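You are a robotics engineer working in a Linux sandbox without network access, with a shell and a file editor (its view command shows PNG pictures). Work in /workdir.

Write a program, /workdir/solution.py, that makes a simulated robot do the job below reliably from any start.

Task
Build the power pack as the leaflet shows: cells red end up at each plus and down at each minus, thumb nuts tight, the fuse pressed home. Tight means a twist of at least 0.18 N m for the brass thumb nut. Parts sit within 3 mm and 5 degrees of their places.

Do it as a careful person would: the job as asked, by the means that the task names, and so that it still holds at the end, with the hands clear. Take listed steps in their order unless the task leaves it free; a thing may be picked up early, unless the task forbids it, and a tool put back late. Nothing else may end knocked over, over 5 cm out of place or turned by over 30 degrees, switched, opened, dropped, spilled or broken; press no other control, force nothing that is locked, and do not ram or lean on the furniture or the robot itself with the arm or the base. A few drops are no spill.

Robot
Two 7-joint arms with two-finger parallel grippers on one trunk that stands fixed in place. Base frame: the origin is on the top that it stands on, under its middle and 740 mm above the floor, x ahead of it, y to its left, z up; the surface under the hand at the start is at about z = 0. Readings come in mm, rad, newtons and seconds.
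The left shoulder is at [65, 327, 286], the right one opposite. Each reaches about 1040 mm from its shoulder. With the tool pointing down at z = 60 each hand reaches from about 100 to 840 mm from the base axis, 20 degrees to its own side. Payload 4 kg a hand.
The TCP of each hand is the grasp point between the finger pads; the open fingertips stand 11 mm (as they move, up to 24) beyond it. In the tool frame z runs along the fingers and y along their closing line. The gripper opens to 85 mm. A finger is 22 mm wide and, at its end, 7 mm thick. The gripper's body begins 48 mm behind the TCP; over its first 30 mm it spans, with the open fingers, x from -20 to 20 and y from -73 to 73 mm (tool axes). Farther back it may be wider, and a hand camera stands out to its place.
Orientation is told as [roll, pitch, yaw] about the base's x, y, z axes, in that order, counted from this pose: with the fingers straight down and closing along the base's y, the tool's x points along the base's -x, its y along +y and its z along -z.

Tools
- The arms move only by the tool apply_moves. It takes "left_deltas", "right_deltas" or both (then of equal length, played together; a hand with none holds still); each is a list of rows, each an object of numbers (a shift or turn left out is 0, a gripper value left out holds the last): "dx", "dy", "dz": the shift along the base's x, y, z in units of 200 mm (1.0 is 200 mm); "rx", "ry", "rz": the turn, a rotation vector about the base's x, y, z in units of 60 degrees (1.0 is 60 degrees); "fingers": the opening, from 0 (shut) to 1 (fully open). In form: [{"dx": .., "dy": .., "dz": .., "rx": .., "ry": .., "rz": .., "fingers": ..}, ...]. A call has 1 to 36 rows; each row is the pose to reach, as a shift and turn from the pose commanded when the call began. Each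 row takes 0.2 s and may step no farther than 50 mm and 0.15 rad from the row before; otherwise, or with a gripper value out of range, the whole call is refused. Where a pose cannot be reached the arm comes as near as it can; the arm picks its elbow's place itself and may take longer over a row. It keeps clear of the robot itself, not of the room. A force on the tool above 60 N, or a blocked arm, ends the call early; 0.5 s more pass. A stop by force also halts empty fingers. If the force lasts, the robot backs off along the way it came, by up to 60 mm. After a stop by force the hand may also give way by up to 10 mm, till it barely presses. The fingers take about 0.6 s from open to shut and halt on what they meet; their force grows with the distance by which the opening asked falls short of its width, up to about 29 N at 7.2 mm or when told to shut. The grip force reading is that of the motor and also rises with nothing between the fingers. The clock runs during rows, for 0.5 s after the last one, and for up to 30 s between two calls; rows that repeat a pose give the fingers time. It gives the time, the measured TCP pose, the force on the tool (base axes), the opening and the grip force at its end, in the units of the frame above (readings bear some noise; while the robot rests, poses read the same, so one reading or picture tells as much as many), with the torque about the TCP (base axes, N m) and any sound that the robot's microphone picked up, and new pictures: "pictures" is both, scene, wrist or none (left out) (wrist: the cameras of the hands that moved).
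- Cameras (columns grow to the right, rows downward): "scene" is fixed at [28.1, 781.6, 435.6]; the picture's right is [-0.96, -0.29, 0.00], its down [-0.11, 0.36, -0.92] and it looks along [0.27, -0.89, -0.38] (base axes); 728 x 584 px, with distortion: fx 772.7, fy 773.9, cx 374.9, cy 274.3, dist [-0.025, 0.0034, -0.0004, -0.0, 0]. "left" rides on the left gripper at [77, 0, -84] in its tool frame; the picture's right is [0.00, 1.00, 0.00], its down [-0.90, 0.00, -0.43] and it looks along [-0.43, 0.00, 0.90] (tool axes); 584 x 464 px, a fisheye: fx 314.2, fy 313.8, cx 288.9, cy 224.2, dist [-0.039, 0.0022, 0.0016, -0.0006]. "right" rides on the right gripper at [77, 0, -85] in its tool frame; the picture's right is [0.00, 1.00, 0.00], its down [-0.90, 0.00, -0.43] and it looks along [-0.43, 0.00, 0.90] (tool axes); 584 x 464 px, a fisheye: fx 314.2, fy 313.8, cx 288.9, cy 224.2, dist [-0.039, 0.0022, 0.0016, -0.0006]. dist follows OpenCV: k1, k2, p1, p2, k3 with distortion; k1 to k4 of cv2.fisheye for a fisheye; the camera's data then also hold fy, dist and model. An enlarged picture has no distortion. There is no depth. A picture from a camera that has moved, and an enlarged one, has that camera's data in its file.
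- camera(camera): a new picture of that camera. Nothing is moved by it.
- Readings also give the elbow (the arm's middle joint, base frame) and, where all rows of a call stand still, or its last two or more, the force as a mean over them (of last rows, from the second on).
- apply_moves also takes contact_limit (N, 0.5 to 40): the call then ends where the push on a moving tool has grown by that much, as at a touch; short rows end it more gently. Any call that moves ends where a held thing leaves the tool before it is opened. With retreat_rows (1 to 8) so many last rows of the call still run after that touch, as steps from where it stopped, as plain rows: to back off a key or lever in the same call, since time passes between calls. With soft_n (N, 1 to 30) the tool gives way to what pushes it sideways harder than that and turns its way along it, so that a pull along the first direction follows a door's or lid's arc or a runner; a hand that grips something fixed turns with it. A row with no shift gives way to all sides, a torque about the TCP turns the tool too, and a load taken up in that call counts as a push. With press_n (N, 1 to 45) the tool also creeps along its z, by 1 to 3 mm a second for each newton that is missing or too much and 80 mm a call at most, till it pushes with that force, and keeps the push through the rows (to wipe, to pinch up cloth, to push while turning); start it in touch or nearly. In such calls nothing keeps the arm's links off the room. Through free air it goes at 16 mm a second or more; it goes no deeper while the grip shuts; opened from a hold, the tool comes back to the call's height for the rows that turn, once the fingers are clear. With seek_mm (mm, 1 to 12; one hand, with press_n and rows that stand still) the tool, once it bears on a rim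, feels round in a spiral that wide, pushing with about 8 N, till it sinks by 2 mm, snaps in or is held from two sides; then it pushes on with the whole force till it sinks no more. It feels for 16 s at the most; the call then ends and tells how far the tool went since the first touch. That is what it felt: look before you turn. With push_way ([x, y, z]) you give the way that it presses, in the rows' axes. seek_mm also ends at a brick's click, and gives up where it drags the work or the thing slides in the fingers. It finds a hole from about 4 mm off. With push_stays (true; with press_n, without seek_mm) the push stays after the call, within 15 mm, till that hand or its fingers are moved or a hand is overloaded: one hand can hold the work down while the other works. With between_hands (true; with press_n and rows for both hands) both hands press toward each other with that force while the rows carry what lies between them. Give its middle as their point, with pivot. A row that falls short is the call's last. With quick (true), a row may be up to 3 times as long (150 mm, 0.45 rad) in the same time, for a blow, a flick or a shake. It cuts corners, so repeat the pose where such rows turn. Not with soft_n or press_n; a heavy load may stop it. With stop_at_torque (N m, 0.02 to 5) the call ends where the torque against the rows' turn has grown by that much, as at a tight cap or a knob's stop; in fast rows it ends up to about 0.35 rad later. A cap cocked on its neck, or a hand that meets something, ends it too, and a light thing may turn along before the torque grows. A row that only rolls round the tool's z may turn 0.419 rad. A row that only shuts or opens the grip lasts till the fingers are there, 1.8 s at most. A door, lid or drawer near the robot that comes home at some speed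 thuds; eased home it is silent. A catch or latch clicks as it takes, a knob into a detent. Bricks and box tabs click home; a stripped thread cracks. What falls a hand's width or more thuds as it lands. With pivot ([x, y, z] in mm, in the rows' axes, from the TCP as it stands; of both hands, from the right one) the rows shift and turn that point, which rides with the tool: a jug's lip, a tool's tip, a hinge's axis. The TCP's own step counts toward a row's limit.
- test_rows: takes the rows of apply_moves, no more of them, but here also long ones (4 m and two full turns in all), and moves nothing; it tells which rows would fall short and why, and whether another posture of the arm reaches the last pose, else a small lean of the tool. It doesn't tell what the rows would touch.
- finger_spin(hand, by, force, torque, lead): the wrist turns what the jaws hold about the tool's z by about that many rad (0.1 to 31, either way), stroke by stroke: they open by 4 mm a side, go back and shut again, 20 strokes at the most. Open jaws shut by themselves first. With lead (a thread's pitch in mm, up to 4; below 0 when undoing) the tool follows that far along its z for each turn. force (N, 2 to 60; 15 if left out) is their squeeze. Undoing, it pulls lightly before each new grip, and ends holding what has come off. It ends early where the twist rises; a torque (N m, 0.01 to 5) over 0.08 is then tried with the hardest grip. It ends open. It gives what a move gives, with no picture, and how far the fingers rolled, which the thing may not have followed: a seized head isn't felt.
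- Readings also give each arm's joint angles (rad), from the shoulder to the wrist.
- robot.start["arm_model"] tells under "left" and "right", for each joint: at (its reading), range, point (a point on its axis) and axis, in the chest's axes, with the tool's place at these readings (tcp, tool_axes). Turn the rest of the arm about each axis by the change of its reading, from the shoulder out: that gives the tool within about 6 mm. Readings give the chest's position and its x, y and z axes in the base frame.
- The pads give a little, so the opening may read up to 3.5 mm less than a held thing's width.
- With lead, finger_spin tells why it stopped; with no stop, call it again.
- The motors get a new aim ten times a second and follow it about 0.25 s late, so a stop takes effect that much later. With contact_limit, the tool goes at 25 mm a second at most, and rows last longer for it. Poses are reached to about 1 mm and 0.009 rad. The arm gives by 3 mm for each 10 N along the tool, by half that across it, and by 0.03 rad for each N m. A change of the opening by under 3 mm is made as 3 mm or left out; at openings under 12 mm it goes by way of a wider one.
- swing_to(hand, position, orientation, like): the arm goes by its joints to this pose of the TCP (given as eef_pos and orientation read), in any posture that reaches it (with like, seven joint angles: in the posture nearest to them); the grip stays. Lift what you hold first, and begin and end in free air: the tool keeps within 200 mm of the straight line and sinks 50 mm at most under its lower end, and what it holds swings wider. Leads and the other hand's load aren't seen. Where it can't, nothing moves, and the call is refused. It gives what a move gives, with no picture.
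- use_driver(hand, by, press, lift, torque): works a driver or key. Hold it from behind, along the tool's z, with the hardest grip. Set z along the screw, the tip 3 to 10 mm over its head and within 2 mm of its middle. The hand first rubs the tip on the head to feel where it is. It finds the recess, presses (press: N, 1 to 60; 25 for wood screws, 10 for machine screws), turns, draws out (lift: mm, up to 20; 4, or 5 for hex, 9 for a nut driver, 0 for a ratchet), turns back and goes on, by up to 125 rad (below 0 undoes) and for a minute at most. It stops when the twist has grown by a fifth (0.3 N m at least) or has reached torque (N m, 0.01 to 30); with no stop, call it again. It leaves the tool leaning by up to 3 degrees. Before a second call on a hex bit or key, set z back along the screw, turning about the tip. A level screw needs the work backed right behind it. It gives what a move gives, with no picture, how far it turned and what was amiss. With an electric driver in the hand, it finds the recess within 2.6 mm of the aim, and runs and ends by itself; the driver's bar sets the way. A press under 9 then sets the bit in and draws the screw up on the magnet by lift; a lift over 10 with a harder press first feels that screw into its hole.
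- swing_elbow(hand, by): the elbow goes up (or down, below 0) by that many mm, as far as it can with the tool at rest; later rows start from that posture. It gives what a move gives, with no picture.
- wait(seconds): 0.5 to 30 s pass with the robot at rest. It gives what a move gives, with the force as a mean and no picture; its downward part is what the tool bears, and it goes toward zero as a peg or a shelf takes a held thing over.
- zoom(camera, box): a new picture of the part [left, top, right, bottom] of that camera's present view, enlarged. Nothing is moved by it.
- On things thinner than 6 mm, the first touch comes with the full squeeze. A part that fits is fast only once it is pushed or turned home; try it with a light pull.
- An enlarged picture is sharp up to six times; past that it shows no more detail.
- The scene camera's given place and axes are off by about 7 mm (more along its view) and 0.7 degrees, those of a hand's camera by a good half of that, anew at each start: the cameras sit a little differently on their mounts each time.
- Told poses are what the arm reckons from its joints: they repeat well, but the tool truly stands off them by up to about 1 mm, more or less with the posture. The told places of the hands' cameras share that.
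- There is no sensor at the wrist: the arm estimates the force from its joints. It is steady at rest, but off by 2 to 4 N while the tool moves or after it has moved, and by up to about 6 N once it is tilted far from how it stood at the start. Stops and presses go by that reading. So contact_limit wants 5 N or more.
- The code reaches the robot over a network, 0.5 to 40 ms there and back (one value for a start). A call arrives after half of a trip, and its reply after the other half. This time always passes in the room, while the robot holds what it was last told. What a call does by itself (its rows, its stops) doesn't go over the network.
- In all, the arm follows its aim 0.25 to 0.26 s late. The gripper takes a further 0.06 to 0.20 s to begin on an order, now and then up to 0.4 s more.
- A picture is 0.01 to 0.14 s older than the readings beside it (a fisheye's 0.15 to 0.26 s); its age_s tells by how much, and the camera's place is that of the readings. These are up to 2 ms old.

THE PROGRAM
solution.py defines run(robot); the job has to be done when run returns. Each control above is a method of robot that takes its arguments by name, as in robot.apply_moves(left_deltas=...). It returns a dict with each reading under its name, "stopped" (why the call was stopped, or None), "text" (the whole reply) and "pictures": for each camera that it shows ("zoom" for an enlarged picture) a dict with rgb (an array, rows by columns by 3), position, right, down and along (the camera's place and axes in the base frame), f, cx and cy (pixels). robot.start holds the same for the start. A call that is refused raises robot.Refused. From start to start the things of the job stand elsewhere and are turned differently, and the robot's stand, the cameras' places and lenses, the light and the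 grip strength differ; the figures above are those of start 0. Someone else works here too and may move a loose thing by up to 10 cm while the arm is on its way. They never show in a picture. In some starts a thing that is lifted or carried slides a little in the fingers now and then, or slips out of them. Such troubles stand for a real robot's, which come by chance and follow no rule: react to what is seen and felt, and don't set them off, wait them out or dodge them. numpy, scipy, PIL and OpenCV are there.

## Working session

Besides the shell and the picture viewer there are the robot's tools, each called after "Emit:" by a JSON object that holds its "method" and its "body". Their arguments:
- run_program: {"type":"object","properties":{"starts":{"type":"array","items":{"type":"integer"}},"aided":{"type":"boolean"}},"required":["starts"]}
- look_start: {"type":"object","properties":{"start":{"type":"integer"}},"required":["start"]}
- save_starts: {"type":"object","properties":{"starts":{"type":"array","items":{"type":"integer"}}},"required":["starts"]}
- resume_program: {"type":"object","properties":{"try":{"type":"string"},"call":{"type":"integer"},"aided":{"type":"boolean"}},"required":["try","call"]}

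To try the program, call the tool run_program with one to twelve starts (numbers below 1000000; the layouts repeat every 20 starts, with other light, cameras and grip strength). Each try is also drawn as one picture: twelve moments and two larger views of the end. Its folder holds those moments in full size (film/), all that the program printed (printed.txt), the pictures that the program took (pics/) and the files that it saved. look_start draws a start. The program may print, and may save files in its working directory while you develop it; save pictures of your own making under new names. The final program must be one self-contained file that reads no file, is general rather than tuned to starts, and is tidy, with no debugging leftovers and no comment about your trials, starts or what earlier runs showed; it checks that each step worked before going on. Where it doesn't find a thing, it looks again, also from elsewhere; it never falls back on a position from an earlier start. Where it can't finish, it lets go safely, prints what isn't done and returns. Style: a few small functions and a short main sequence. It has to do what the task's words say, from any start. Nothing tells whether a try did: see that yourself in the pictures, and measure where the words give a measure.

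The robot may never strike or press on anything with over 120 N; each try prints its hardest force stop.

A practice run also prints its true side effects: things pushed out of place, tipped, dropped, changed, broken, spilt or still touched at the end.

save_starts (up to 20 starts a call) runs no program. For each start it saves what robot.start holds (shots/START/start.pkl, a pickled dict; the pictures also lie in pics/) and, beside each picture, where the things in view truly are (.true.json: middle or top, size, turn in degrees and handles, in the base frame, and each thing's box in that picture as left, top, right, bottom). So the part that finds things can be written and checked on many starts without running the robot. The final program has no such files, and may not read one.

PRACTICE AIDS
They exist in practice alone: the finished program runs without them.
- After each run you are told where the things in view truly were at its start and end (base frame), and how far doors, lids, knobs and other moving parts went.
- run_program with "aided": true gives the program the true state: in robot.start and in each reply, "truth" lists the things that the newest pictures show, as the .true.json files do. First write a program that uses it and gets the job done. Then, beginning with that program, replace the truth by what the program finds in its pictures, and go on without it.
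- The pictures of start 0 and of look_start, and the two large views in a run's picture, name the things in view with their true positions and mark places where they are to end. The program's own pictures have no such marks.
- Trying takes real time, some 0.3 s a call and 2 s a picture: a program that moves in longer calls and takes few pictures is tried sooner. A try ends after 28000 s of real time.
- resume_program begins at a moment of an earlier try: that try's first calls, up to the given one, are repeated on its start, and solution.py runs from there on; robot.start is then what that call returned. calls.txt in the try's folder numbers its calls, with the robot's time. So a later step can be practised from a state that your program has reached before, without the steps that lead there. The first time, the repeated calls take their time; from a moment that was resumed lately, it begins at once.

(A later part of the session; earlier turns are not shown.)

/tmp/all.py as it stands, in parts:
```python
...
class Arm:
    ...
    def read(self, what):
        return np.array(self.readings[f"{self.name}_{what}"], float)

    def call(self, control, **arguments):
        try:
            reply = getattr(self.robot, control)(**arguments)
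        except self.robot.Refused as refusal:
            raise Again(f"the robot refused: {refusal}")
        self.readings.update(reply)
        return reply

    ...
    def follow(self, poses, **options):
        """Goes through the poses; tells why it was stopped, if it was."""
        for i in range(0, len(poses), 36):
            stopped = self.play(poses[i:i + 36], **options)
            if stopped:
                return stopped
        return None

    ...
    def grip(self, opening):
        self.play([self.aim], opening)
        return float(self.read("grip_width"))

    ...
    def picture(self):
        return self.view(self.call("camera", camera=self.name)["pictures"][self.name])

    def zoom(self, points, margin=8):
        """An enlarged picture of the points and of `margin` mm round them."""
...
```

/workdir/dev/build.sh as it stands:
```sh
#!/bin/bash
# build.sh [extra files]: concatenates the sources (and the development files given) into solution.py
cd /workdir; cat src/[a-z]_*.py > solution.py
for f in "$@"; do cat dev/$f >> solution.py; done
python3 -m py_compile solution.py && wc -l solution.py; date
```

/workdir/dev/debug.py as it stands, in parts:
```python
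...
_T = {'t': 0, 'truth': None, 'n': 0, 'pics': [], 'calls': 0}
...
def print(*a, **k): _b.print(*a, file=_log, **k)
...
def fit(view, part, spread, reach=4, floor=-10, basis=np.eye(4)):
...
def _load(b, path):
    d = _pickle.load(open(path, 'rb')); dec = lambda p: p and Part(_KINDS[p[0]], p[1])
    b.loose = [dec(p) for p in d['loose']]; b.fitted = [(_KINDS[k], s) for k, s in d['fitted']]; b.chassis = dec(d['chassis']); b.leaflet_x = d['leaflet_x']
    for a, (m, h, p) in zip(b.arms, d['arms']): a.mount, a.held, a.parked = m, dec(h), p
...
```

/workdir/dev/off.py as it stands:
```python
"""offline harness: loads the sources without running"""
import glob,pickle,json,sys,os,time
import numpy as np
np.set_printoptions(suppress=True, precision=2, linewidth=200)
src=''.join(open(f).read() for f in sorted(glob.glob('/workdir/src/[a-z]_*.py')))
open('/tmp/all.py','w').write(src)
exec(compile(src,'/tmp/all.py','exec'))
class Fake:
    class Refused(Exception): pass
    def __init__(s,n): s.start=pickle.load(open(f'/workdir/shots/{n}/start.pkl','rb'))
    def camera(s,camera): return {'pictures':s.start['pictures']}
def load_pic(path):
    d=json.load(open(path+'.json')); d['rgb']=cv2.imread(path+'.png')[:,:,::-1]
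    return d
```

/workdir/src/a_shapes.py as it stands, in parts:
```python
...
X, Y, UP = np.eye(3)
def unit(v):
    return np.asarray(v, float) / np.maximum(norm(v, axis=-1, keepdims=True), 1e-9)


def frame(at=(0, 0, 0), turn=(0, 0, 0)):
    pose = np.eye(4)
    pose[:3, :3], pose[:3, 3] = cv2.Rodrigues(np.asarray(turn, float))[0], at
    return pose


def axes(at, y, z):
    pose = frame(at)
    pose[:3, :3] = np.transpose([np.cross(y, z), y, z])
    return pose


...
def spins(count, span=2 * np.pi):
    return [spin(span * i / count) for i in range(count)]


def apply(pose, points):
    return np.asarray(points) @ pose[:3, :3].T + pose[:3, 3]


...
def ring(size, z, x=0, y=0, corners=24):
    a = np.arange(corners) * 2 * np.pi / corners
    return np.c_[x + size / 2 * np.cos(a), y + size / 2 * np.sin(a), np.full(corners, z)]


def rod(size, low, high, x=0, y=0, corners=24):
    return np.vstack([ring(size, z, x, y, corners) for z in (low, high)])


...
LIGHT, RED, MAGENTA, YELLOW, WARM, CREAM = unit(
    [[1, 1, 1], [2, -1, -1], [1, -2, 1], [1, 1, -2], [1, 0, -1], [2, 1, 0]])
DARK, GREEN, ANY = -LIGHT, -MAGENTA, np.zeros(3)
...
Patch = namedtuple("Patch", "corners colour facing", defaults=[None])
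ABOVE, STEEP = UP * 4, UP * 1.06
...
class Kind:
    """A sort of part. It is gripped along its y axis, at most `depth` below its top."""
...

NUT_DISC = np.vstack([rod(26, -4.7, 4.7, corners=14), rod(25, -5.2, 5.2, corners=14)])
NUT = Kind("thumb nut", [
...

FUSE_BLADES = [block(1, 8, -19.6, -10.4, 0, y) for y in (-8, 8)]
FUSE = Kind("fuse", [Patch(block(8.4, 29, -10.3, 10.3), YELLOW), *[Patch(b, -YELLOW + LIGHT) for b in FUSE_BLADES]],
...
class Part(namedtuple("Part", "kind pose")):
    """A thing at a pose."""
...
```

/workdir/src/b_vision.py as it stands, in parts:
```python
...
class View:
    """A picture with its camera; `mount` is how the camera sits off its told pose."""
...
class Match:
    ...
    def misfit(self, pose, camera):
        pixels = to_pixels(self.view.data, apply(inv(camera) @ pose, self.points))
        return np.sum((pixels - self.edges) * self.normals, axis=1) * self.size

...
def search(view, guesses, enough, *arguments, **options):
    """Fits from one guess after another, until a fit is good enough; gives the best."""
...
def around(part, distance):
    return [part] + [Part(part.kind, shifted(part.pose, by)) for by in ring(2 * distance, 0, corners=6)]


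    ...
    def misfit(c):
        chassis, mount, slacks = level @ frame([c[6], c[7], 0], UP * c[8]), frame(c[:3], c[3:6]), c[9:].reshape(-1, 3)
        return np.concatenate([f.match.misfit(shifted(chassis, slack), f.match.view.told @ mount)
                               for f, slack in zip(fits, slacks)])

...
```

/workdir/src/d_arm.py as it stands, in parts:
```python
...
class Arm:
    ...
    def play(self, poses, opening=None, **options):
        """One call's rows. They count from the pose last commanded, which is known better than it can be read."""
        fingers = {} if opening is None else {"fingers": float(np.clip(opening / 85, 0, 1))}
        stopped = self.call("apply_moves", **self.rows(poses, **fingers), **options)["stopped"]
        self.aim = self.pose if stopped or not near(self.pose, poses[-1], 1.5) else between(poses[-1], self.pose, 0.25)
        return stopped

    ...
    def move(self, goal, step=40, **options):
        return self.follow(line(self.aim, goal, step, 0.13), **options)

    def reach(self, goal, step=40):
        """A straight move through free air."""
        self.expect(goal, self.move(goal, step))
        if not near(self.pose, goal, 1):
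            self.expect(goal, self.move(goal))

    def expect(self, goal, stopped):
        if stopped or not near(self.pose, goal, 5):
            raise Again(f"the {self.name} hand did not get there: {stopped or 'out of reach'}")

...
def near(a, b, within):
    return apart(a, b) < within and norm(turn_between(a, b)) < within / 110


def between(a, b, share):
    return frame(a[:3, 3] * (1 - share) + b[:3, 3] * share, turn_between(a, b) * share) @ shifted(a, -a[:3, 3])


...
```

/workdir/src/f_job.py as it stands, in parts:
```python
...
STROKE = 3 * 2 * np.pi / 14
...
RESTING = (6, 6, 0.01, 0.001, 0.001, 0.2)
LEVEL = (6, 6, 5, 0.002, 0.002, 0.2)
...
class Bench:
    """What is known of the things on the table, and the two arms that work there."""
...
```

View /workdir/dev/v.png

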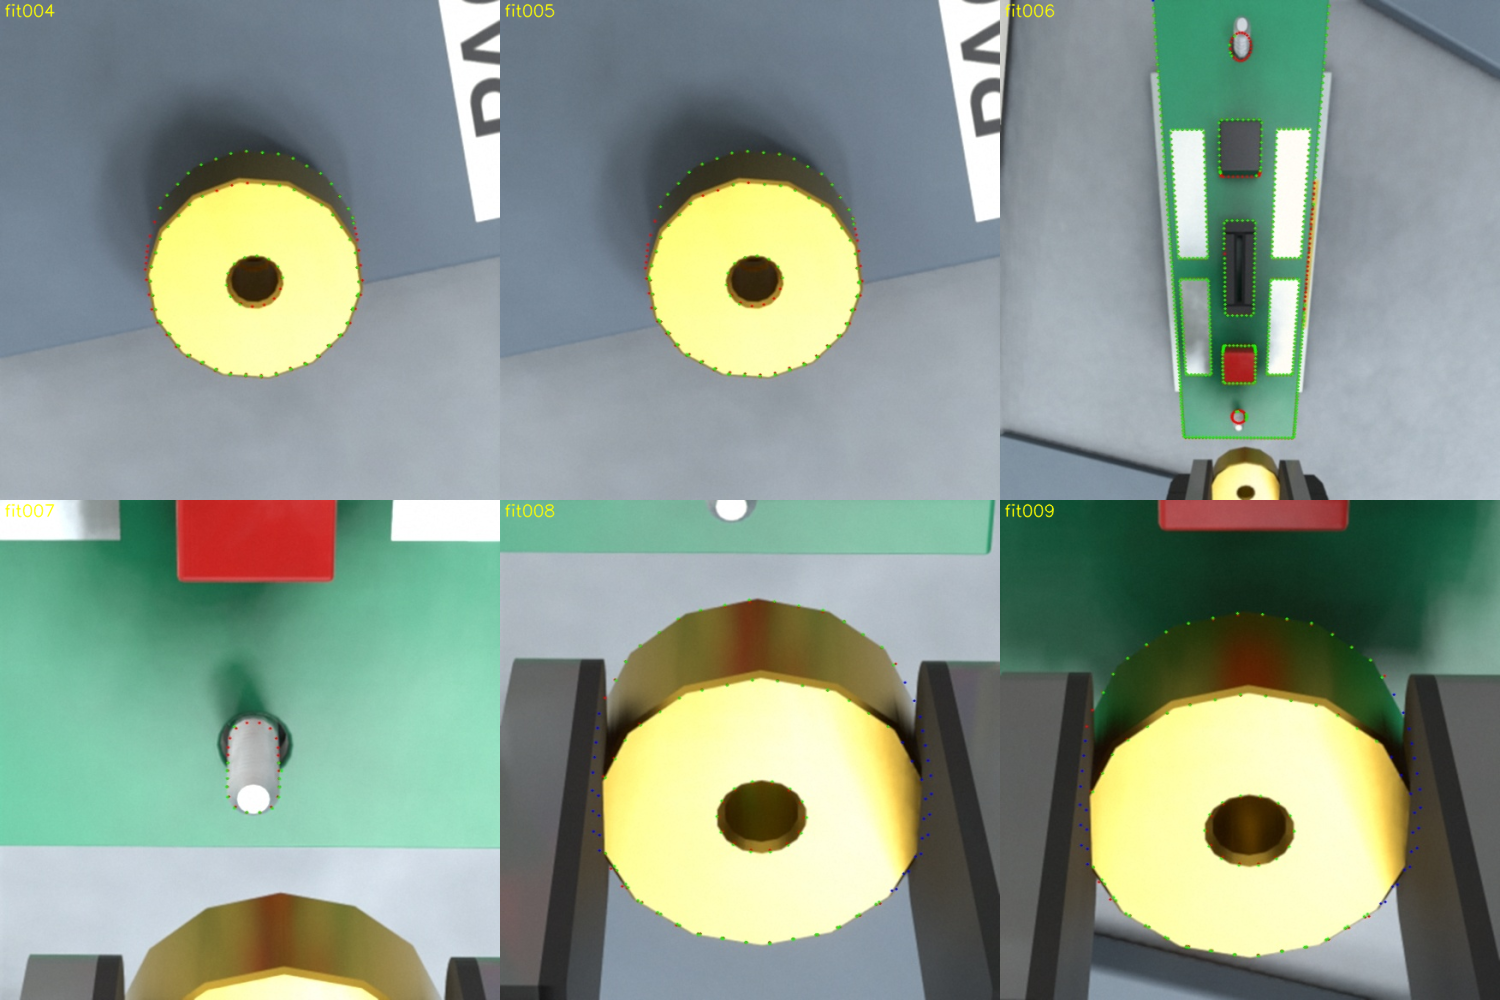

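```bash
cd /workdir; cat > /tmp/t.py <<'E'
exec(open('/workdir/dev/off.py').read())
from scipy.optimize import least_squares
d=pickle.load(open('/workdir/runs/017_start8/nut_on.pkl','rb')); M=d['arms'][0][0]
pics=sorted(glob.glob('/workdir/runs/017_start8/pics/*zoom.png')); print([p[-12:] for p in pics[-6:]])
def kind(D,T,H,th,ch=.5):
    disc=np.vstack([rod(D,5.2-th+ch,5.2-(D-T)/2,corners=14),ring(T,5.2,corners=14),ring(D-2*ch,5.2-th,corners=14)])
    return Kind('n',[Patch(disc,YELLOW),Patch(ring(T,5.2,corners=14),ANY,ABOVE),Patch(ring(H,5.2,corners=14),DARK,ABOVE)],disc,[])
cases=[(pics[-5],(228.2,-157.3,17.8+.8),85.3),(pics[-2],(340.2,39.5,151.2-24),111.2),(pics[-1],(342.8,37.3,115.1-24),111.6)]
for dims in ((26,25,6.6,10.4),(26,25.2,6.8,11),(26.4,25.6,6.8,11),(26,25.2,6.8,12)):
  K=kind(*dims)
  for f,at,yaw in cases:
    v=View(load_pic(f[:-4]),M)
    r=search(v,around(Part(K,frame(at,UP*np.radians(yaw))),2),.95,RESTING,3)
    m=r.match; e=-m.misfit(r.part.pose,v.pose); P=m.points; rr=norm(P[:,:2],axis=1); n=m.normals
    sel=dict(hole=rr<5, top_far=(P[:,2]>5.1)&(rr>5)&(n[:,1]>.7), top_near=(P[:,2]>5.1)&(rr>5)&(n[:,1]<-.7), top_side=(P[:,2]>5.1)&(rr>5)&(abs(n[:,0])>.8), low=(P[:,2]<-3)&(n[:,1]<-.7), side=(P[:,2]<5)&(abs(n[:,0])>.8))
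    g=fit(v,r.part,LEVEL,1.4)
    print(dims,round(r.score,2),{k:round(float(np.median(e[s])),2) for k,s in sel.items() if s.any()},'free dz',round(g.part.at[2]-at[2],1))
E
python3 /tmp/t.py
cat > dev/exp4.py <<'E'
def truth_of(name):
    return [(t['centre'], t['yaw'], t['tilt']) for t in _T['truth'] if name in t['name']]
def run(robot):
    b = Bench(robot); _load(b, '/workdir/runs/017_start8/nut_on.pkl')
    arm = b.arms[0]
    for by in (1.0, 3.0, 6.0):
        r = arm.call('finger_spin', hand='left', by=by, force=15, torque=0.25, lead=0.8)
        arm.picture(); print(truth_of('nut')[0], truth_of('chassis'))
E
dev/build.sh debug.py exp4.py
```

```text
['402_zoom.png', '410_zoom.png', '416_zoom.png', '417_zoom.png', '418_zoom.png', '421_zoom.png']
(26, 25, 6.6, 10.4) 0.71 {'hole': -0.06, 'top_far': 0.39, 'top_near': -0.02, 'top_side': 0.21, 'low': 0.1, 'side': -0.22} free dz 2.2
(26, 25, 6.6, 10.4) 0.65 {'hole': 0.22, 'top_far': 0.34, 'top_near': 0.09, 'top_side': 0.11, 'low': 0.45, 'side': -0.15} free dz 2.0
(26, 25, 6.6, 10.4) 0.53 {'hole': 0.26, 'top_far': 0.05, 'top_near': 0.62, 'top_side': 0.18, 'low': 0.9, 'side': -0.22} free dz 2.6
(26, 25.2, 6.8, 11) 0.85 {'hole': 0.0, 'top_far': 0.19, 'top_near': -0.03, 'top_side': 0.1, 'low': 0.06, 'side': -0.23} free dz 1.3
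(26, 25.2, 6.8, 11) 0.85 {'hole': 0.12, 'top_far': 0.18, 'top_near': 0.04, 'top_side': 0.06, 'low': 0.22, 'side': -0.11} free dz 1.3
(26, 25.2, 6.8, 11) 0.81 {'hole': 0.14, 'top_far': 0.28, 'top_near': 0.09, 'top_side': 0.11, 'low': 0.28, 'side': -0.03} free dz 1.8
(26.4, 25.6, 6.8, 11) 0.8 {'hole': 0.07, 'top_far': -0.05, 'top_near': 0.34, 'top_side': -0.08, 'low': -0.04, 'side': -0.42} free dz -1.5
(26.4, 25.6, 6.8, 11) 0.81 {'hole': 0.14, 'top_far': 0.02, 'top_near': -0.15, 'top_side': -0.12, 'low': 0.05, 'side': -0.23} free dz -0.2
(26.4, 25.6, 6.8, 11) 0.88 {'hole': 0.14, 'top_far': 0.05, 'top_near': -0.03, 'top_side': -0.01, 'low': 0.15, 'side': -0.18} free dz 0.3
(26, 25.2, 6.8, 12) 0.88 {'hole': 0.08, 'top_far': 0.11, 'top_near': 0.04, 'top_side': 0.1, 'low': -0.15, 'side': -0.24} free dz 0.7
(26, 25.2, 6.8, 12) 0.85 {'hole': 0.12, 'top_far': 0.04, 'top_near': 0.2, 'top_side': 0.09, 'low': -0.09, 'side': -0.14} free dz 0.6
(26, 25.2, 6.8, 12) 0.85 {'hole': 0.14, 'top_far': 0.05, 'top_near': 0.32, 'top_side': 0.13, 'low': 0.02, 'side': -0.13} free dz 1.4
846 solution.py
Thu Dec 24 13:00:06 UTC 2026
```

Emit:
{"method": "resume_program", "body": {"try": "017_start8", "call": 373, "aided": true}}

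```text
start 8: the program ran to its end; ended at 520 s after 8 calls; force stops 0; side effects: none; picture: runs/018_start8/film.png
truly, at the start (base frame, mm): power pack chassis middle [367.0, -23.0, 45.0], turned -69.0 degrees; pack cell middle [224.0, 274.0, 41.0], turned 28.0 degrees; pack cell middle [258.0, 218.0, 41.0], turned -85.0 degrees; pack cell middle [302.0, 292.0, 41.0], turned -85.0 degrees; pack cell middle [307.0, 222.0, 41.0], turned -85.0 degrees; pack cell middle [352.0, 296.0, 41.0], turned -85.0 degrees; pack cell middle [357.0, 226.0, 41.0], turned -85.0 degrees; pack cell middle [402.0, 300.0, 41.0], turned -85.0 degrees; pack cell middle [407.0, 230.0, 41.0], turned -85.0 degrees; contact plate middle [430.0, -266.0, 28.0], turned -90.0 degrees; spacer tube middle [335.0, -216.0, 42.0], turned -90.0 degrees; spacer tube middle [335.0, -316.0, 42.0], turned -90.0 degrees; brass thumb nut middle [228.0, -156.0, 16.0], turned -133.0 degrees; brass thumb nut middle [236.0, -316.0, 16.0], turned -100.0 degrees; yellow fuse middle [210.0, -264.0, 13.0], turned -142.0 degrees; power pack leaflet middle [602.0, 20.0, 133.0], turned -90.0 degrees
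truly, at the end (base frame, mm): power pack chassis middle [367.0, -22.0, 45.0], turned -69.0 degrees; pack cell middle [364.0, -64.0, 40.0], turned -109.0 degrees; pack cell middle [355.0, -41.0, 40.0], turned -140.0 degrees; pack cell middle [346.0, -17.0, 40.0], turned 159.0 degrees; pack cell middle [337.0, 6.0, 40.0], turned -124.0 degrees; contact plate middle [367.0, -23.0, 81.0], turned -68.0 degrees; spacer tube middle [342.0, 41.0, 38.0], turned -71.0 degrees; brass thumb nut middle [342.0, 41.0, 88.0], turned 46.0 degrees; brass thumb nut middle [236.0, -316.0, 16.0], turned -100.0 degrees; yellow fuse middle [210.0, -264.0, 13.0], turned -142.0 degrees; pack cells board middle [330.0, 259.0, 12.0], turned -85.0 degrees; power pack leaflet middle [602.0, 20.0, 133.0], turned -90.0 degrees; pack parts board middle [335.0, -266.0, 14.0], turned -90.0 degrees
```

```bash
cd /workdir/runs/018*; cut -c1-600 log.txt | tail -16
```

```text
  #3 471.7 l finge n0 {'by': 1.0, 'force': 15, 'torque': 0.25, 'lead': 0.8} p[342.7  39.8 113.9] o[ 0.7 -0.6 54. ] F[-0.8 -0.5  0.5] M[ 0.04 -0.14 -0.04] w38.1/0.0 fingers rolled: 0.995 strokes: 1
([342.0, 41.0, 89.0], -163.0, 0) [([367.0, -22.0, 45.0], -69.0, 0)]
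  #5 488.7 l finge n0 {'by': 3.0, 'force': 15, 'torque': 0.25, 'lead': 0.8} p[342.1  40.6 113.3] o[0.7 0.1 2.7] F[-0.2  1.2  1. ] M[-0.2  -0.11  0.03] w38.1/0.1 fingers rolled: 3.002 strokes: 2
([342.0, 41.0, 88.0], 27.0, 0) [([367.0, -22.0, 45.0], -69.0, 0)]
  #7 519.7 l finge n0 {'by': 6.0, 'force': 15, 'torque': 0.25, 'lead': 0.8} p[342.3  40.8 112.7] o[ 0.6 -0.3 18.6] F[-0.6 -0.1  0.3] M[ 0.03 -0.02  0.09] w38.4/0.2 fingers rolled: 6.004 strokes: 3
([342.0, 41.0, 88.0], 46.0, 0) [([367.0, -22.0, 45.0], -69.0, 0)]
```

```bash
cd /workdir; python3 - <<'E'
p='src/a_shapes.py'; s=open(p).read()
a=s.index('NUT_DISC ='); b=s.index('FUSE_BLADES =')
s=s[:a]+'''NUT_DISC = np.vstack([rod(26, -5.6, 4.8, corners=14), rod(25.4, -6, 5.2, corners=14)])
NUT = Kind("thumb nut", [
    Patch(NUT_DISC, YELLOW), Patch(ring(25.4, 5.2, corners=14), ANY, ABOVE), Patch(ring(7, 5.2, corners=14), DARK, ABOVE),
], np.vstack([NUT_DISC, ring(12, -9.7)]), [(*p, 6) for p in ring(15, 0, corners=8)], 8, spins(7, np.pi))

'''+s[b:]
open(p,'w').write(s)
E
cat > dev/exp4.py <<'E'
def truth_of(name):
    return [(t['centre'], t['yaw'], t['tilt']) for t in _T['truth'] if name in t['name']]
def run(robot):
    b = Bench(robot); _load(b, '/workdir/runs/017_start8/nut_on.pkl')
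    arm = b.arms[0]
    base = arm.aim; pivot = apply(base, (arm.held.at[0], 0, 0))
    def at(angle, sunk): return frame(pivot - UP * sunk, UP * angle) @ frame(-pivot) @ base
    sunk, start = 0, 0
    for k in range(40):
        angles = np.linspace(start, -STROKE / 2, 11)[1:]
        poses = [at(a, sunk + (start - a) * 0.8 / 2 / np.pi) for a in angles]
        stopped = arm.follow(poses, stop_at_torque=0.15)
        if stopped: break
        sunk += (start + STROKE / 2) * 0.8 / 2 / np.pi
        arm.grip(32)
        start = STROKE / 2
        arm.follow([at(a, sunk) for a in np.linspace(-start, start, 6)[1:]], quick=True)
        arm.grip(0)
        if k % 4 == 3:
            arm.picture(); print(k, sunk, truth_of('nut')[0], truth_of('chassis'))
    arm.picture(); print(k, sunk, truth_of('nut')[0], truth_of('chassis'))
E
dev/build.sh debug.py exp4.py
```

```text
859 solution.py
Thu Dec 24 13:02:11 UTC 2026
```

Emit:
{"method": "resume_program", "body": {"try": "017_start8", "call": 373, "aided": true}}

```text
start 8: the program ran to its end; ended at 481 s after 12 calls; force stops 0; side effects: pp nut0 is still touched; picture: runs/019_start8/film.png
truly, at the start (base frame, mm): power pack chassis middle [367.0, -23.0, 45.0], turned -69.0 degrees; pack cell middle [224.0, 274.0, 41.0], turned 28.0 degrees; pack cell middle [258.0, 218.0, 41.0], turned -85.0 degrees; pack cell middle [302.0, 292.0, 41.0], turned -85.0 degrees; pack cell middle [307.0, 222.0, 41.0], turned -85.0 degrees; pack cell middle [352.0, 296.0, 41.0], turned -85.0 degrees; pack cell middle [357.0, 226.0, 41.0], turned -85.0 degrees; pack cell middle [402.0, 300.0, 41.0], turned -85.0 degrees; pack cell middle [407.0, 230.0, 41.0], turned -85.0 degrees; contact plate middle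 [430.0, -266.0, 28.0], turned -90.0 degrees; spacer tube middle [335.0, -216.0, 42.0], turned -90.0 degrees; spacer tube middle [335.0, -316.0, 42.0], turned -90.0 degrees; brass thumb nut middle [228.0, -156.0, 16.0], turned -133.0 degrees; brass thumb nut middle [236.0, -316.0, 16.0], turned -100.0 degrees; yellow fuse middle [210.0, -264.0, 13.0], turned -142.0 degrees; power pack leaflet middle [602.0, 20.0, 133.0], turned -90.0 degrees
truly, at the end (base frame, mm): power pack chassis middle [365.0, -21.0, 45.0], turned -68.0 degrees; pack cell middle [362.0, -63.0, 40.0], turned -108.0 degrees; pack cell middle [353.0, -40.0, 40.0], turned -139.0 degrees; contact plate middle [365.0, -21.0, 81.0], turned -68.0 degrees; brass thumb nut middle [339.0, 42.0, 89.0], turned 112.0 degrees; brass thumb nut middle [236.0, -316.0, 16.0], turned -100.0 degrees; yellow fuse middle [210.0, -264.0, 13.0], turned -142.0 degrees; pack cells board middle [330.0, 259.0, 12.0], turned -85.0 degrees; power pack leaflet middle [602.0, 20.0, 133.0], turned -90.0 degrees; pack parts board middle [335.0, -266.0, 14.0], turned -90.0 degrees
```

```bash
cd /workdir/runs/019*; head -10 log.txt | cut -c1-250; echo ...; grep -v " n1 \| n5 " log.txt | tail -40 | sed "s/l apply n10 {'stop_at_torque': 0.15}//" | cut -c1-250; tail -3 calls.txt
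```

```text
  #3 468.9 l apply n10 {'stop_at_torque': 0.15} p[341.9  39.2 115. ] o[ 0.1 -0.7 73.1] F[-3.9  0.4  3.5] M[ 0.   -0.3  -0.01] w24.8/28.1
  #4 470.2 l apply n1  p[341.8  39.2 114.9] o[ 0.  -0.8 73.1] F[-0.8  0.7 -0.1] M[ 0.   -0.25 -0.04] w32.0/0.0
  #5 471.9 l apply n5 {'quick': True} p[344.6  38.4 113.8] o[  0.2  -1.1 149.8] F[-1.   0.6 -0.6] M[-0.12 -0.26  0.14] w32.0/0.1
  #6 473.0 l apply n1  p[345.1  39.1 113.8] o[  0.   -1.1 149.9] F[ 1.2  1.1 -0.5] M[-0.06 -0.27  0.15] w24.8/27.8
  #7 475.5 l apply n10 {'stop_at_torque': 0.15} p[344.   40.8 113.7] o[ 0.1 -1.3 73.1] F[-1.4  3.3 -2.4] M[-0.17 -0.09 -0.04] w24.8/27.9
  #8 476.4 l apply n1  p[344.3  39.6 115.3] o[-0.1 -0.9 73.1] F[-1.8  1.5 -0.4] M[-0.24 -0.41  0.07] w32.0/0.0
  #9 478.1 l apply n5 {'quick': True} p[342.   39.4 114.9] o[ -0.1  -1.  150.5] F[0.8 2.7 2.6] M[-0.03 -0.2   0.  ] w32.6/1.3
  #10 479.2 l apply n1  p[342.6  40.4 114.6] o[ -0.1  -1.4 150.8] F[0.7 4.6 1.7] M[ 0.11 -0.32  0.07] w25.2/27.9
  #11 481.1 l apply n10 {'stop_at_torque': 0.15} p[340.3  38.1 114.6] o[  0.2  -1.3 106.3] F[0.7 0.8 0.2] M[-0.05 -0.09 -0.06] w25.2/28.0 stopped in row 8 (left hand): the torque grew by the amount asked; the commanded pose is now the measured one
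2 0.2571428571428571 ([339.0, 42.0, 89.0], 112.0, 0) [([365.0, -21.0, 45.0], -68.0, 0)]
...
  #3 468.9  p[341.9  39.2 115. ] o[ 0.1 -0.7 73.1] F[-3.9  0.4  3.5] M[ 0.   -0.3  -0.01] w24.8/28.1
  #7 475.5  p[344.   40.8 113.7] o[ 0.1 -1.3 73.1] F[-1.4  3.3 -2.4] M[-0.17 -0.09 -0.04] w24.8/27.9
  #11 481.1  p[340.3  38.1 114.6] o[  0.2  -1.3 106.3] F[0.7 0.8 0.2] M[-0.05 -0.09 -0.06] w25.2/28.0 stopped in row 8 (left hand): the torque grew by the amount asked; the commanded pose is now the measured one
2 0.2571428571428571 ([339.0, 42.0, 89.0], 112.0, 0) [([365.0, -21.0, 45.0], -68.0, 0)]
383 479.2 s apply_moves
384 481.1 s apply_moves
385 481.2 s camera
```

```bash
cd /workdir; python3 - <<'E'
p='src/d_arm.py'; s=open(p).read()
s=s.replace('''        self.aim = self.pose if stopped or not near(self.pose, poses[-1], 1.5) else between(poses[-1], self.pose, 0.25)
''','''        self.aim = self.pose if stopped or not near(self.pose, poses[-1], 8) else poses[-1]
''')
s=s.replace('''        if not near(self.pose, goal, 1):
            self.expect(goal, self.move(goal))
''','''        self.aim = between(self.aim, self.pose, 0.2 if near(self.pose, goal, 1.2) else 1)
        if not near(self.aim, goal, 1):
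            self.expect(goal, self.move(goal))
''')
open(p,'w').write(s)
E
cat > dev/exp4.py <<'E'
def truth_of(name):
    return [(t['centre'], t['yaw'], t['tilt']) for t in _T['truth'] if name in t['name']]
def run(robot):
    b = Bench(robot); _load(b, '/workdir/runs/017_start8/nut_on.pkl')
    arm = b.arms[0]
    arm.grip(32)
    base = axes(arm.aim[:3, 3] - UP * 2, unit([*arm.aim[:2, 1], 0]), -UP)
    arm.reach(base); arm.grip(0)
    def at(angle, sunk): return base @ frame((0, 0, sunk), UP * angle)
    sunk, start = 0, 0
    for k in range(36):
        angles = np.linspace(start, STROKE / 2, 11)[1:]
        stopped = arm.follow([at(a, sunk) for a in angles])
        sunk += (STROKE / 2 - start) * 0.8 / 2 / np.pi
        if k % 2 == 1 or k > 24:
            arm.picture(); print(k, round(sunk, 1), truth_of('nut')[0], truth_of('chassis'))
        arm.grip(32)
        start = -STROKE / 2
        arm.follow([at(a, sunk) for a in np.linspace(-start, start, 6)[1:]], quick=True)
        arm.grip(0)
E
dev/build.sh debug.py exp4.py
```

```text
859 solution.py
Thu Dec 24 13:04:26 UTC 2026
```

Emit:
{"method": "resume_program", "body": {"try": "017_start8", "call": 373, "aided": true}}

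```text
start 8: the program crashed; ended at 690 s after 162 calls; force stops 0; side effects: none; picture: runs/020_start8/film.png
truly, at the start (base frame, mm): power pack chassis middle [367.0, -23.0, 45.0], turned -69.0 degrees; pack cell middle [224.0, 274.0, 41.0], turned 28.0 degrees; pack cell middle [258.0, 218.0, 41.0], turned -85.0 degrees; pack cell middle [302.0, 292.0, 41.0], turned -85.0 degrees; pack cell middle [307.0, 222.0, 41.0], turned -85.0 degrees; pack cell middle [352.0, 296.0, 41.0], turned -85.0 degrees; pack cell middle [357.0, 226.0, 41.0], turned -85.0 degrees; pack cell middle [402.0, 300.0, 41.0], turned -85.0 degrees; pack cell middle [407.0, 230.0, 41.0], turned -85.0 degrees; contact plate middle [430.0, -266.0, 28.0], turned -90.0 degrees; spacer tube middle [335.0, -216.0, 42.0], turned -90.0 degrees; spacer tube middle [335.0, -316.0, 42.0], turned -90.0 degrees; brass thumb nut middle [228.0, -156.0, 16.0], turned -133.0 degrees; brass thumb nut middle [236.0, -316.0, 16.0], turned -100.0 degrees; yellow fuse middle [210.0, -264.0, 13.0], turned -142.0 degrees; power pack leaflet middle [602.0, 20.0, 133.0], turned -90.0 degrees
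truly, at the end (base frame, mm): power pack chassis middle [317.0, -29.0, 45.0], turned -130.0 degrees; pack cell middle [323.0, -51.0, 40.0], turned -65.0 degrees; pack cell middle [307.0, -69.0, 40.0], turned -171.0 degrees; pack cell middle [339.0, -31.0, 40.0], turned -171.0 degrees; pack cell middle [355.0, -12.0, 40.0], turned -170.0 degrees; contact plate middle [316.0, -30.0, 81.0], turned -130.0 degrees; brass thumb nut middle [361.0, 23.0, 84.0], turned 152.0 degrees; brass thumb nut middle [236.0, -316.0, 16.0], turned -100.0 degrees; yellow fuse middle [210.0, -264.0, 13.0], turned -142.0 degrees; pack cells board middle [330.0, 259.0, 12.0], turned -85.0 degrees; power pack leaflet middle [602.0, 20.0, 133.0], turned -90.0 degrees; pack parts board middle [335.0, -266.0, 14.0], turned -90.0 degrees
Traceback (most recent call last):
  File "solution.py", line 394, in call
    reply = getattr(self.robot, control)(**arguments)
Refused: row 1 steps farther than a row can; nothing moved

During handling of the above exception, another exception occurred:

Traceback (most recent call last):
  File "solution.py", line 858, in run
    arm.follow([at(a, sunk) for a in np.linspace(-start, start, 6)[1:]], quick=True)
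    ~~~~~~~~~~^^^^^^^^^^^^^^^^^^^^^^^^^^^^^^^^^^^^^^^^^^^^^^^^^^^^^^^^^^^^^^^^^^^^^^
  File "solution.py", line 459, in follow
    stopped = self.play(poses[i:i + 36], **options)
  File "solution.py", line 452, in play
    stopped = self.call("apply_moves", **self.rows(poses, **fingers), **options)["stopped"]
              ~~~~~~~~~^^^^^^^^^^^^^^^^^^^^^^^^^^^^^^^^^^^^^^^^^^^^^^^^^^^^^^^^^
  File "solution.py", line 783, in _logged
    try: r = _call(self, control, **a)
             ~~~~~^^^^^^^^^^^^^^^^^^^^
  File "solution.py", line 396, in call
    raise Again(f"the robot refused: {refusal}")
<run_path>.Again: the robot refused: row 1 steps farther than a row can; nothing moved
```

```bash
cd /workdir/runs/020*; head -12 log.txt | cut -c1-150; echo ...; grep -v " n1 \| n5 " log.txt | sed "s/l apply n10 //; s/o\[.*\] F/F/" | cut -c1-200
```

```text
  #3 466.9 l apply n1  p[343.   39.1 113.7] o[  0.1  -1.  111.6] F[0.  0.1 0.3] M[-0.05 -0.09  0.16] w32.0/0.1
  #4 467.6 l apply n1  p[342.9  39.5 111.7] o[ -0.3   0.  111.6] F[-0.1  1.9  0.4] M[-0.3   0.03  0.08] w32.0/0.0
  #5 468.3 l apply n1  p[342.7  39.5 113.1] o[  0.3   0.  111.6] F[-1.4  0.7 -0.3] M[-0.08 -0.24  0.01] w32.0/0.0
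  #6 469.4 l apply n1  p[343.   39.7 113. ] o[  0.2   0.  111.6] F[-0.9  0.7 -0.2] M[-0.04 -0.35 -0.03] w24.8/27.9
  #7 471.9 l apply n10  p[342.6  40.  112.9] o[ 0.2  0.2 73. ] F[-3.5  2.2  0.4] M[-0.16 -0.15  0.14] w24.8/27.7
  #8 472.9 l apply n1  p[343.   39.  112.9] o[ 0.2  0.2 73. ] F[-1.1  0.2  0.5] M[-0.04 -0.21  0.1 ] w32.0/0.1
  #9 474.5 l apply n5 {'quick': True} p[343.2  39.4 113.2] o[ -0.1   0.3 150.3] F[0.  0.3 0. ] M[-0.03  0.03  0.02] w32.0/0.1
  #10 475.7 l apply n1  p[343.7  39.9 113.2] o[  0.1  -0.1 150.3] F[0.9 1.7 0.5] M[ 0.07 -0.03  0.1 ] w25.2/28.0
  #11 478.2 l apply n10  p[341.8  39.1 113.1] o[ 0.1  0.  72.6] F[-4.  -0.1  2. ] M[-0.15 -0.17  0.  ] w25.2/28.1
1 0.3 ([342.0, 41.0, 89.0], 139.0, 0) [([367.0, -22.0, 45.0], -69.0, 0)]
  #13 479.3 l apply n1  p[343.   39.6 113.2] o[ 0.1  0.  73.1] F[-0.3  0.3 -0.9] M[-0.16 -0.14  0.02] w32.3/0.0
  #14 481.1 l apply n5 {'quick': True} p[342.6  39.3 112.7] o[ -0.1   0.1 150. ] F[-0.8 -1.  -0.2] M[ 0.05 -0.13  0.02] w32.3/0.0
...
  #7 471.9  p[342.6  40.  112.9] F[-3.5  2.2  0.4] M[-0.16 -0.15  0.14] w24.8/27.7
  #11 478.2  p[341.8  39.1 113.1] F[-4.  -0.1  2. ] M[-0.15 -0.17  0.  ] w25.2/28.1
1 0.3 ([342.0, 41.0, 89.0], 139.0, 0) [([367.0, -22.0, 45.0], -69.0, 0)]
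  #16 484.5  p[342.1  39.2 113.1] F[-3.  -0.1  1.6] M[ 0.16 -0.24  0.1 ] w25.5/27.4
  #20 490.7  p[341.9  39.2 113.1] F[-3.6  0.8  2.5] M[-0.25 -0.13  0.06] w25.8/27.8
3 0.6 ([342.0, 41.0, 88.0], -16.0, 0) [([367.0, -22.0, 45.0], -69.0, 0)]
  #25 497.4  p[341.2  38.6 112.9] F[-4.6  1.2  3.9] M[-0.25 -0.22  0.22] w25.8/27.7
  #29 504.5  p[340.7  38.4 113. ] F[-2.7 -1.3  4.1] M[-0.21 -0.08  0.14] w25.5/27.7
5 0.9 ([341.0, 41.0, 88.0], -172.0, 0) [([366.0, -22.0, 45.0], -68.0, 0)]
  #34 511.9  p[340.9  38.5 113.2] F[-4.   0.7  3.6] M[-0.01 -0.09  0.13] w24.8/27.6
  #38 518.7  p[342.9  40.  112. ] F[-1.3  2.2  0.6] M[-0.08 -0.25  0.04] w24.8/27.8
7 1.3 ([344.0, 43.0, 88.0], 35.0, 0) [([367.0, -21.0, 45.0], -69.0, 0)]
  #43 525.1  p[341.9  39.6 111.5] F[-3.9  1.6  0.6] M[-0.22 -0.26  0.02] w24.8/27.3
  #47 531.8  p[341.8  39.6 111.9] F[-2.9  0.3  0.4] M[-0.1  -0.06  0.02] w25.2/27.9
9 1.6 ([342.0, 42.0, 87.0], -113.0, 0) [([367.0, -22.0, 45.0], -69.0, 0)]
  #52 538.3  p[341.7  39.5 111. ] F[-3.6  3.2  1.2] M[ 0.03 -0.18  0.13] w25.5/27.6
  #56 545.0  p[341.8  39.3 111.3] F[-3.9  0.3  0.2] M[-0.16 -0.37  0.15] w25.8/27.2
11 2.0 ([342.0, 42.0, 87.0], 93.0, 0) [([367.0, -22.0, 45.0], -69.0, 0)]
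  #61 551.7  p[341.6  38.9 111. ] F[-3.1  1.6  0.3] M[-0.21 -0.02  0.22] w25.8/27.0
  #65 558.0  p[341.7  39.7 110.6] F[-2.9  0.2  0.3] M[-0.07 -0.18 -0.01] w25.5/27.8
13 2.3 ([342.0, 42.0, 87.0], -64.0, 0) [([367.0, -22.0, 45.0], -69.0, 0)]
  #70 564.5  p[342.1  39.4 110.6] F[-4.3  0.7 -0.4] M[-0.16 -0.25  0.01] w24.8/27.8
  #74 570.9  p[341.9  39.7 110.8] F[-3.9  4.9  0.8] M[-0.26 -0.14 -0.07] w24.8/27.9
15 2.7 ([342.0, 42.0, 86.0], 143.0, 0) [([367.0, -21.0, 45.0], -69.0, 0)]
  #79 577.7  p[342.4  39.4 109.7] F[-4.6  1.6  0.6] M[ 0.05 -0.22  0.12] w24.8/27.6
  #83 584.4  p[341.7  39.2 110.1] F[-3.5  1.9  1.3] M[ 0.09 -0.26  0.01] w24.8/28.1
17 3.0 ([342.0, 42.0, 86.0], -1.0, 0) [([366.0, -22.0, 45.0], -69.0, 0)]
  #88 591.2  p[341.2  39.5 109.9] F[-3.5  1.2  0.7] M[-0.08 -0.26  0.04] w25.2/28.1
  #92 597.6  p[341.7  39.7 109.4] F[-3.9  3.4  0.5] M[ 0.1  -0.31  0.08] w25.5/27.5
19 3.3 ([342.0, 42.0, 86.0], -154.0, 0) [([366.0, -22.0, 45.0], -69.0, 0)]
  #97 604.6  p[341.6  39.5 109. ] F[-3.8  2.8  1.9] M[-0.12 -0.32  0.13] w25.8/27.7
  #101 611.3  p[342.5  40.  109.3] F[-4.2  3.7  0.9] M[-0.17 -0.42  0.01] w25.8/27.4
21 3.7 ([343.0, 42.0, 85.0], 51.0, 0) [([367.0, -21.0, 45.0], -69.0, 0)]
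  #106 617.7  p[342.1  39.7 109.1] F[-4.2  3.5  1.1] M[-0.01 -0.27  0.15] w25.5/28.0
  #110 624.9  p[341.8  39.5 109.1] F[-2.1  0.1  0.7] M[-0.01 -0.14  0.13] w24.8/28.1
23 4.0 ([343.0, 42.0, 85.0], -107.0, 0) [([366.0, -21.0, 45.0], -69.0, 0)]
  #115 631.1  p[341.5  39.  108.8] F[-3.8  1.3  1.8] M[-0.11  0.    0.07] w24.8/27.6
  #119 638.5  p[341.3  39.4 108.4] F[-3.6  1.6  1.9] M[-0.18 -0.26  0.14] w25.5/27.7
25 4.4 ([342.0, 42.0, 85.0], 102.0, 0) [([366.0, -22.0, 45.0], -69.0, 0)]
  #124 645.5  p[341.8  39.7 108.1] F[-4.3  1.8  2.4] M[ 0.15 -0.28  0.05] w25.5/27.6
26 4.5 ([342.0, 42.0, 84.0], 25.0, 0) [([366.0, -22.0, 45.0], -69.0, 0)]
  #129 652.2  p[341.4  39.6 108.2] F[-3.2  3.5  1.6] M[-0.05 -0.17 -0.09] w25.8/28.0
27 4.7 ([342.0, 42.0, 84.0], -53.0, 0) [([366.0, -22.0, 45.0], -69.0, 0)]
  #134 658.9  p[343.3  40.  107.3] F[-0.5  3.5 -0.2] M[-0.17 -0.04  0.14] w25.8/27.5
28 4.9 ([344.0, 42.0, 84.0], -130.0, 0) [([367.0, -22.0, 45.0], -70.0, 0)]
  #139 665.1  p[342.8  38.8 107. ] F[-0.4  0.3  0.6] M[-0.03 -0.2   0.09] w25.2/28.7
29 5.1 ([343.0, 41.0, 84.0], -147.0, 0) [([364.0, -24.0, 45.0], -72.0, 0)]
  #144 671.5  p[342.6  39.  106.9] F[-2.1  0.5  1. ] M[-0.13 -0.12 -0.16] w25.2/27.8
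30 5.2 ([343.0, 41.0, 84.0], -148.0, 0) [([364.0, -24.0, 45.0], -72.0, 0)]
  #149 677.7  p[343.5  39.1 106.4] F[ 0.6  1.2 -0.9] M[-0.12 -0.37  0.44] w25.5/27.7
31 5.4 ([343.0, 40.0, 84.0], -167.0, 0) [([343.0, -28.0, 45.0], -91.0, 0)]
  #154 684.1  p[343.8  40.6 107. ] F[1.1 2.1 0.2] M[-0.04 -0.41  0.08] w24.5/27.7
32 5.6 ([340.0, 28.0, 84.0], 160.0, 0) [([304.0, -30.0, 45.0], -122.0, 0)]
  #159 689.1  p[342.7  39.9 106.3] F[-1.5  3.2 -0.1] M[-0.04 -0.31  0.03] w0.0/22.2 stopped in row 5 (left hand): the held thing left the tool; the commanded pose is now the measured one
33 5.7 ([360.0, 23.0, 84.0], 152.0, 0) [([317.0, -29.0, 45.0], -130.0, 0)]
  !! apply_moves the robot refused: row 1 steps farther than a row can; nothing moved
```

```bash
cd /workdir; ls runs | tail -3; cd runs/020_start8; grep -A22 "^27 " log.txt | sed "s/l apply //" | cut -c1-150; grep -n " 65[0-9]\.\| 66[0-9]\." calls.txt | head -20; cat printed.txt | head -20
```

```text
018_start8
019_start8
020_start8
27 4.7 ([342.0, 42.0, 84.0], -53.0, 0) [([366.0, -22.0, 45.0], -69.0, 0)]
  #131 653.5 n1  p[341.4  39.5 108.2] o[-0.1  0.1 72.4] F[-0.1  1.   0.4] M[-0.14 -0.03 -0.12] w32.0/0.1
  #132 655.4 n5 {'quick': True} p[343.2  39.1 107.2] o[  0.    0.  150.3] F[-0.6  0.7  1.1] M[ 0.   -0.24 -0.1 ] w32.0/0.0
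  #133 656.3 n1  p[343.4  40.1 107.5] o[ -0.2   0.  150.3] F[0.9 3.2 0.9] M[-0.03 -0.24 -0.02] w25.5/27.5
  #134 658.9 n10  p[343.3  40.  107.3] o[ 0.  -0.1 73.5] F[-0.5  3.5 -0.2] M[-0.17 -0.04  0.14] w25.8/27.5
28 4.9 ([344.0, 42.0, 84.0], -130.0, 0) [([367.0, -22.0, 45.0], -70.0, 0)]
  #136 659.8 n1  p[342.8  38.7 107.2] o[ 0.  -0.1 72.9] F[-1.6  0.8 -0.6] M[-0.12 -0.31 -0.14] w32.0/0.0
  #137 661.6 n5 {'quick': True} p[343.   39.5 107.6] o[  0.    0.  150.1] F[-1.1 -0.7  0.3] M[ 0.1  -0.3  -0.03] w32.0/0.1
  #138 662.6 n1  p[343.8  40.8 107.9] o[ -0.2   0.  150.3] F[0.6 2.9 0.4] M[ 0.04 -0.1  -0.07] w25.5/27.6
  #139 665.1 n10  p[342.8  38.8 107. ] o[ 0.   0.3 73. ] F[-0.4  0.3  0.6] M[-0.03 -0.2   0.09] w25.2/28.7
29 5.1 ([343.0, 41.0, 84.0], -147.0, 0) [([364.0, -24.0, 45.0], -72.0, 0)]
  #141 666.0 n1  p[342.8  38.8 107. ] o[ 0.   0.3 73. ] F[-0.6 -0.2  0. ] M[-0.02 -0.18  0.13] w32.3/0.1
  #142 667.9 n5 {'quick': True} p[343.2  39.  107.3] o[ -0.1   0.1 150.1] F[-0.6  0.   0.4] M[-0.05 -0.2   0.17] w32.3/0.0
  #143 668.8 n1  p[343.6  40.1 107.5] o[ -0.2   0.  150.1] F[-0.1  3.4  1.1] M[-0.19 -0.33  0.29] w25.5/27.6
  #144 671.5 n10  p[342.6  39.  106.9] o[ 0.   0.2 73. ] F[-2.1  0.5  1. ] M[-0.13 -0.12 -0.16] w25.2/27.8
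30 5.2 ([343.0, 41.0, 84.0], -148.0, 0) [([364.0, -24.0, 45.0], -72.0, 0)]
  #146 672.4 n1  p[343.   38.9 107.1] o[ 0.   0.2 72.9] F[-0.7  0.9  0. ] M[-0.24 -0.03 -0.06] w32.3/0.1
  #147 674.3 n5 {'quick': True} p[343.1  39.6 106.4] o[  0.2   0.3 150.3] F[-1.3 -0.4 -0.8] M[ 0.09 -0.31  0.04] w32.3/0.1
  #148 675.2 n1  p[343.4  39.9 106.8] o[  0.2   0.3 150.3] F[-0.2  1.4  1.3] M[ 0.04 -0.14  0.21] w25.5/28.1
  #149 677.7 n10  p[343.5  39.1 106.4] o[ 0.   0.1 73.2] F[ 0.6  1.2 -0.9] M[-0.12 -0.37  0.44] w25.5/27.7
31 5.4 ([343.0, 40.0, 84.0], -167.0, 0) [([343.0, -28.0, 45.0], -91.0, 0)]
  #151 678.6 n1  p[343.5  39.1 106.5] o[ 0.   0.2 73.1] F[-0.6  1.7 -0.3] M[-0.13 -0.24  0.18] w31.6/0.1
  #152 680.5 n5 {'quick': True} p[342.4  40.  106.7] o[  0.2   0.  150.5] F[-3.2  2.3  0.9] M[ 0.09 -0.2   0.  ] w31.6/0.0
502:502 652.2 s apply_moves
503:503 652.2 s camera
504:504 653.5 s apply_moves
505:505 655.4 s apply_moves
506:506 656.3 s apply_moves
507:507 658.9 s apply_moves
508:508 658.9 s camera
509:509 659.8 s apply_moves
510:510 661.6 s apply_moves
511:511 662.6 s apply_moves
512:512 665.1 s apply_moves
513:513 665.1 s camera
514:514 666.0 s apply_moves
515:515 667.9 s apply_moves
516:516 668.8 s apply_moves
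Traceback (most recent call last):
  File "solution.py", line 394, in call
    reply = getattr(self.robot, control)(**arguments)
Refused: row 1 steps farther than a row can; nothing moved

During handling of the above exception, another exception occurred:

Traceback (most recent call last):
  File "solution.py", line 858, in run
    arm.follow([at(a, sunk) for a in np.linspace(-start, start, 6)[1:]], quick=True)
    ~~~~~~~~~~^^^^^^^^^^^^^^^^^^^^^^^^^^^^^^^^^^^^^^^^^^^^^^^^^^^^^^^^^^^^^^^^^^^^^^
```

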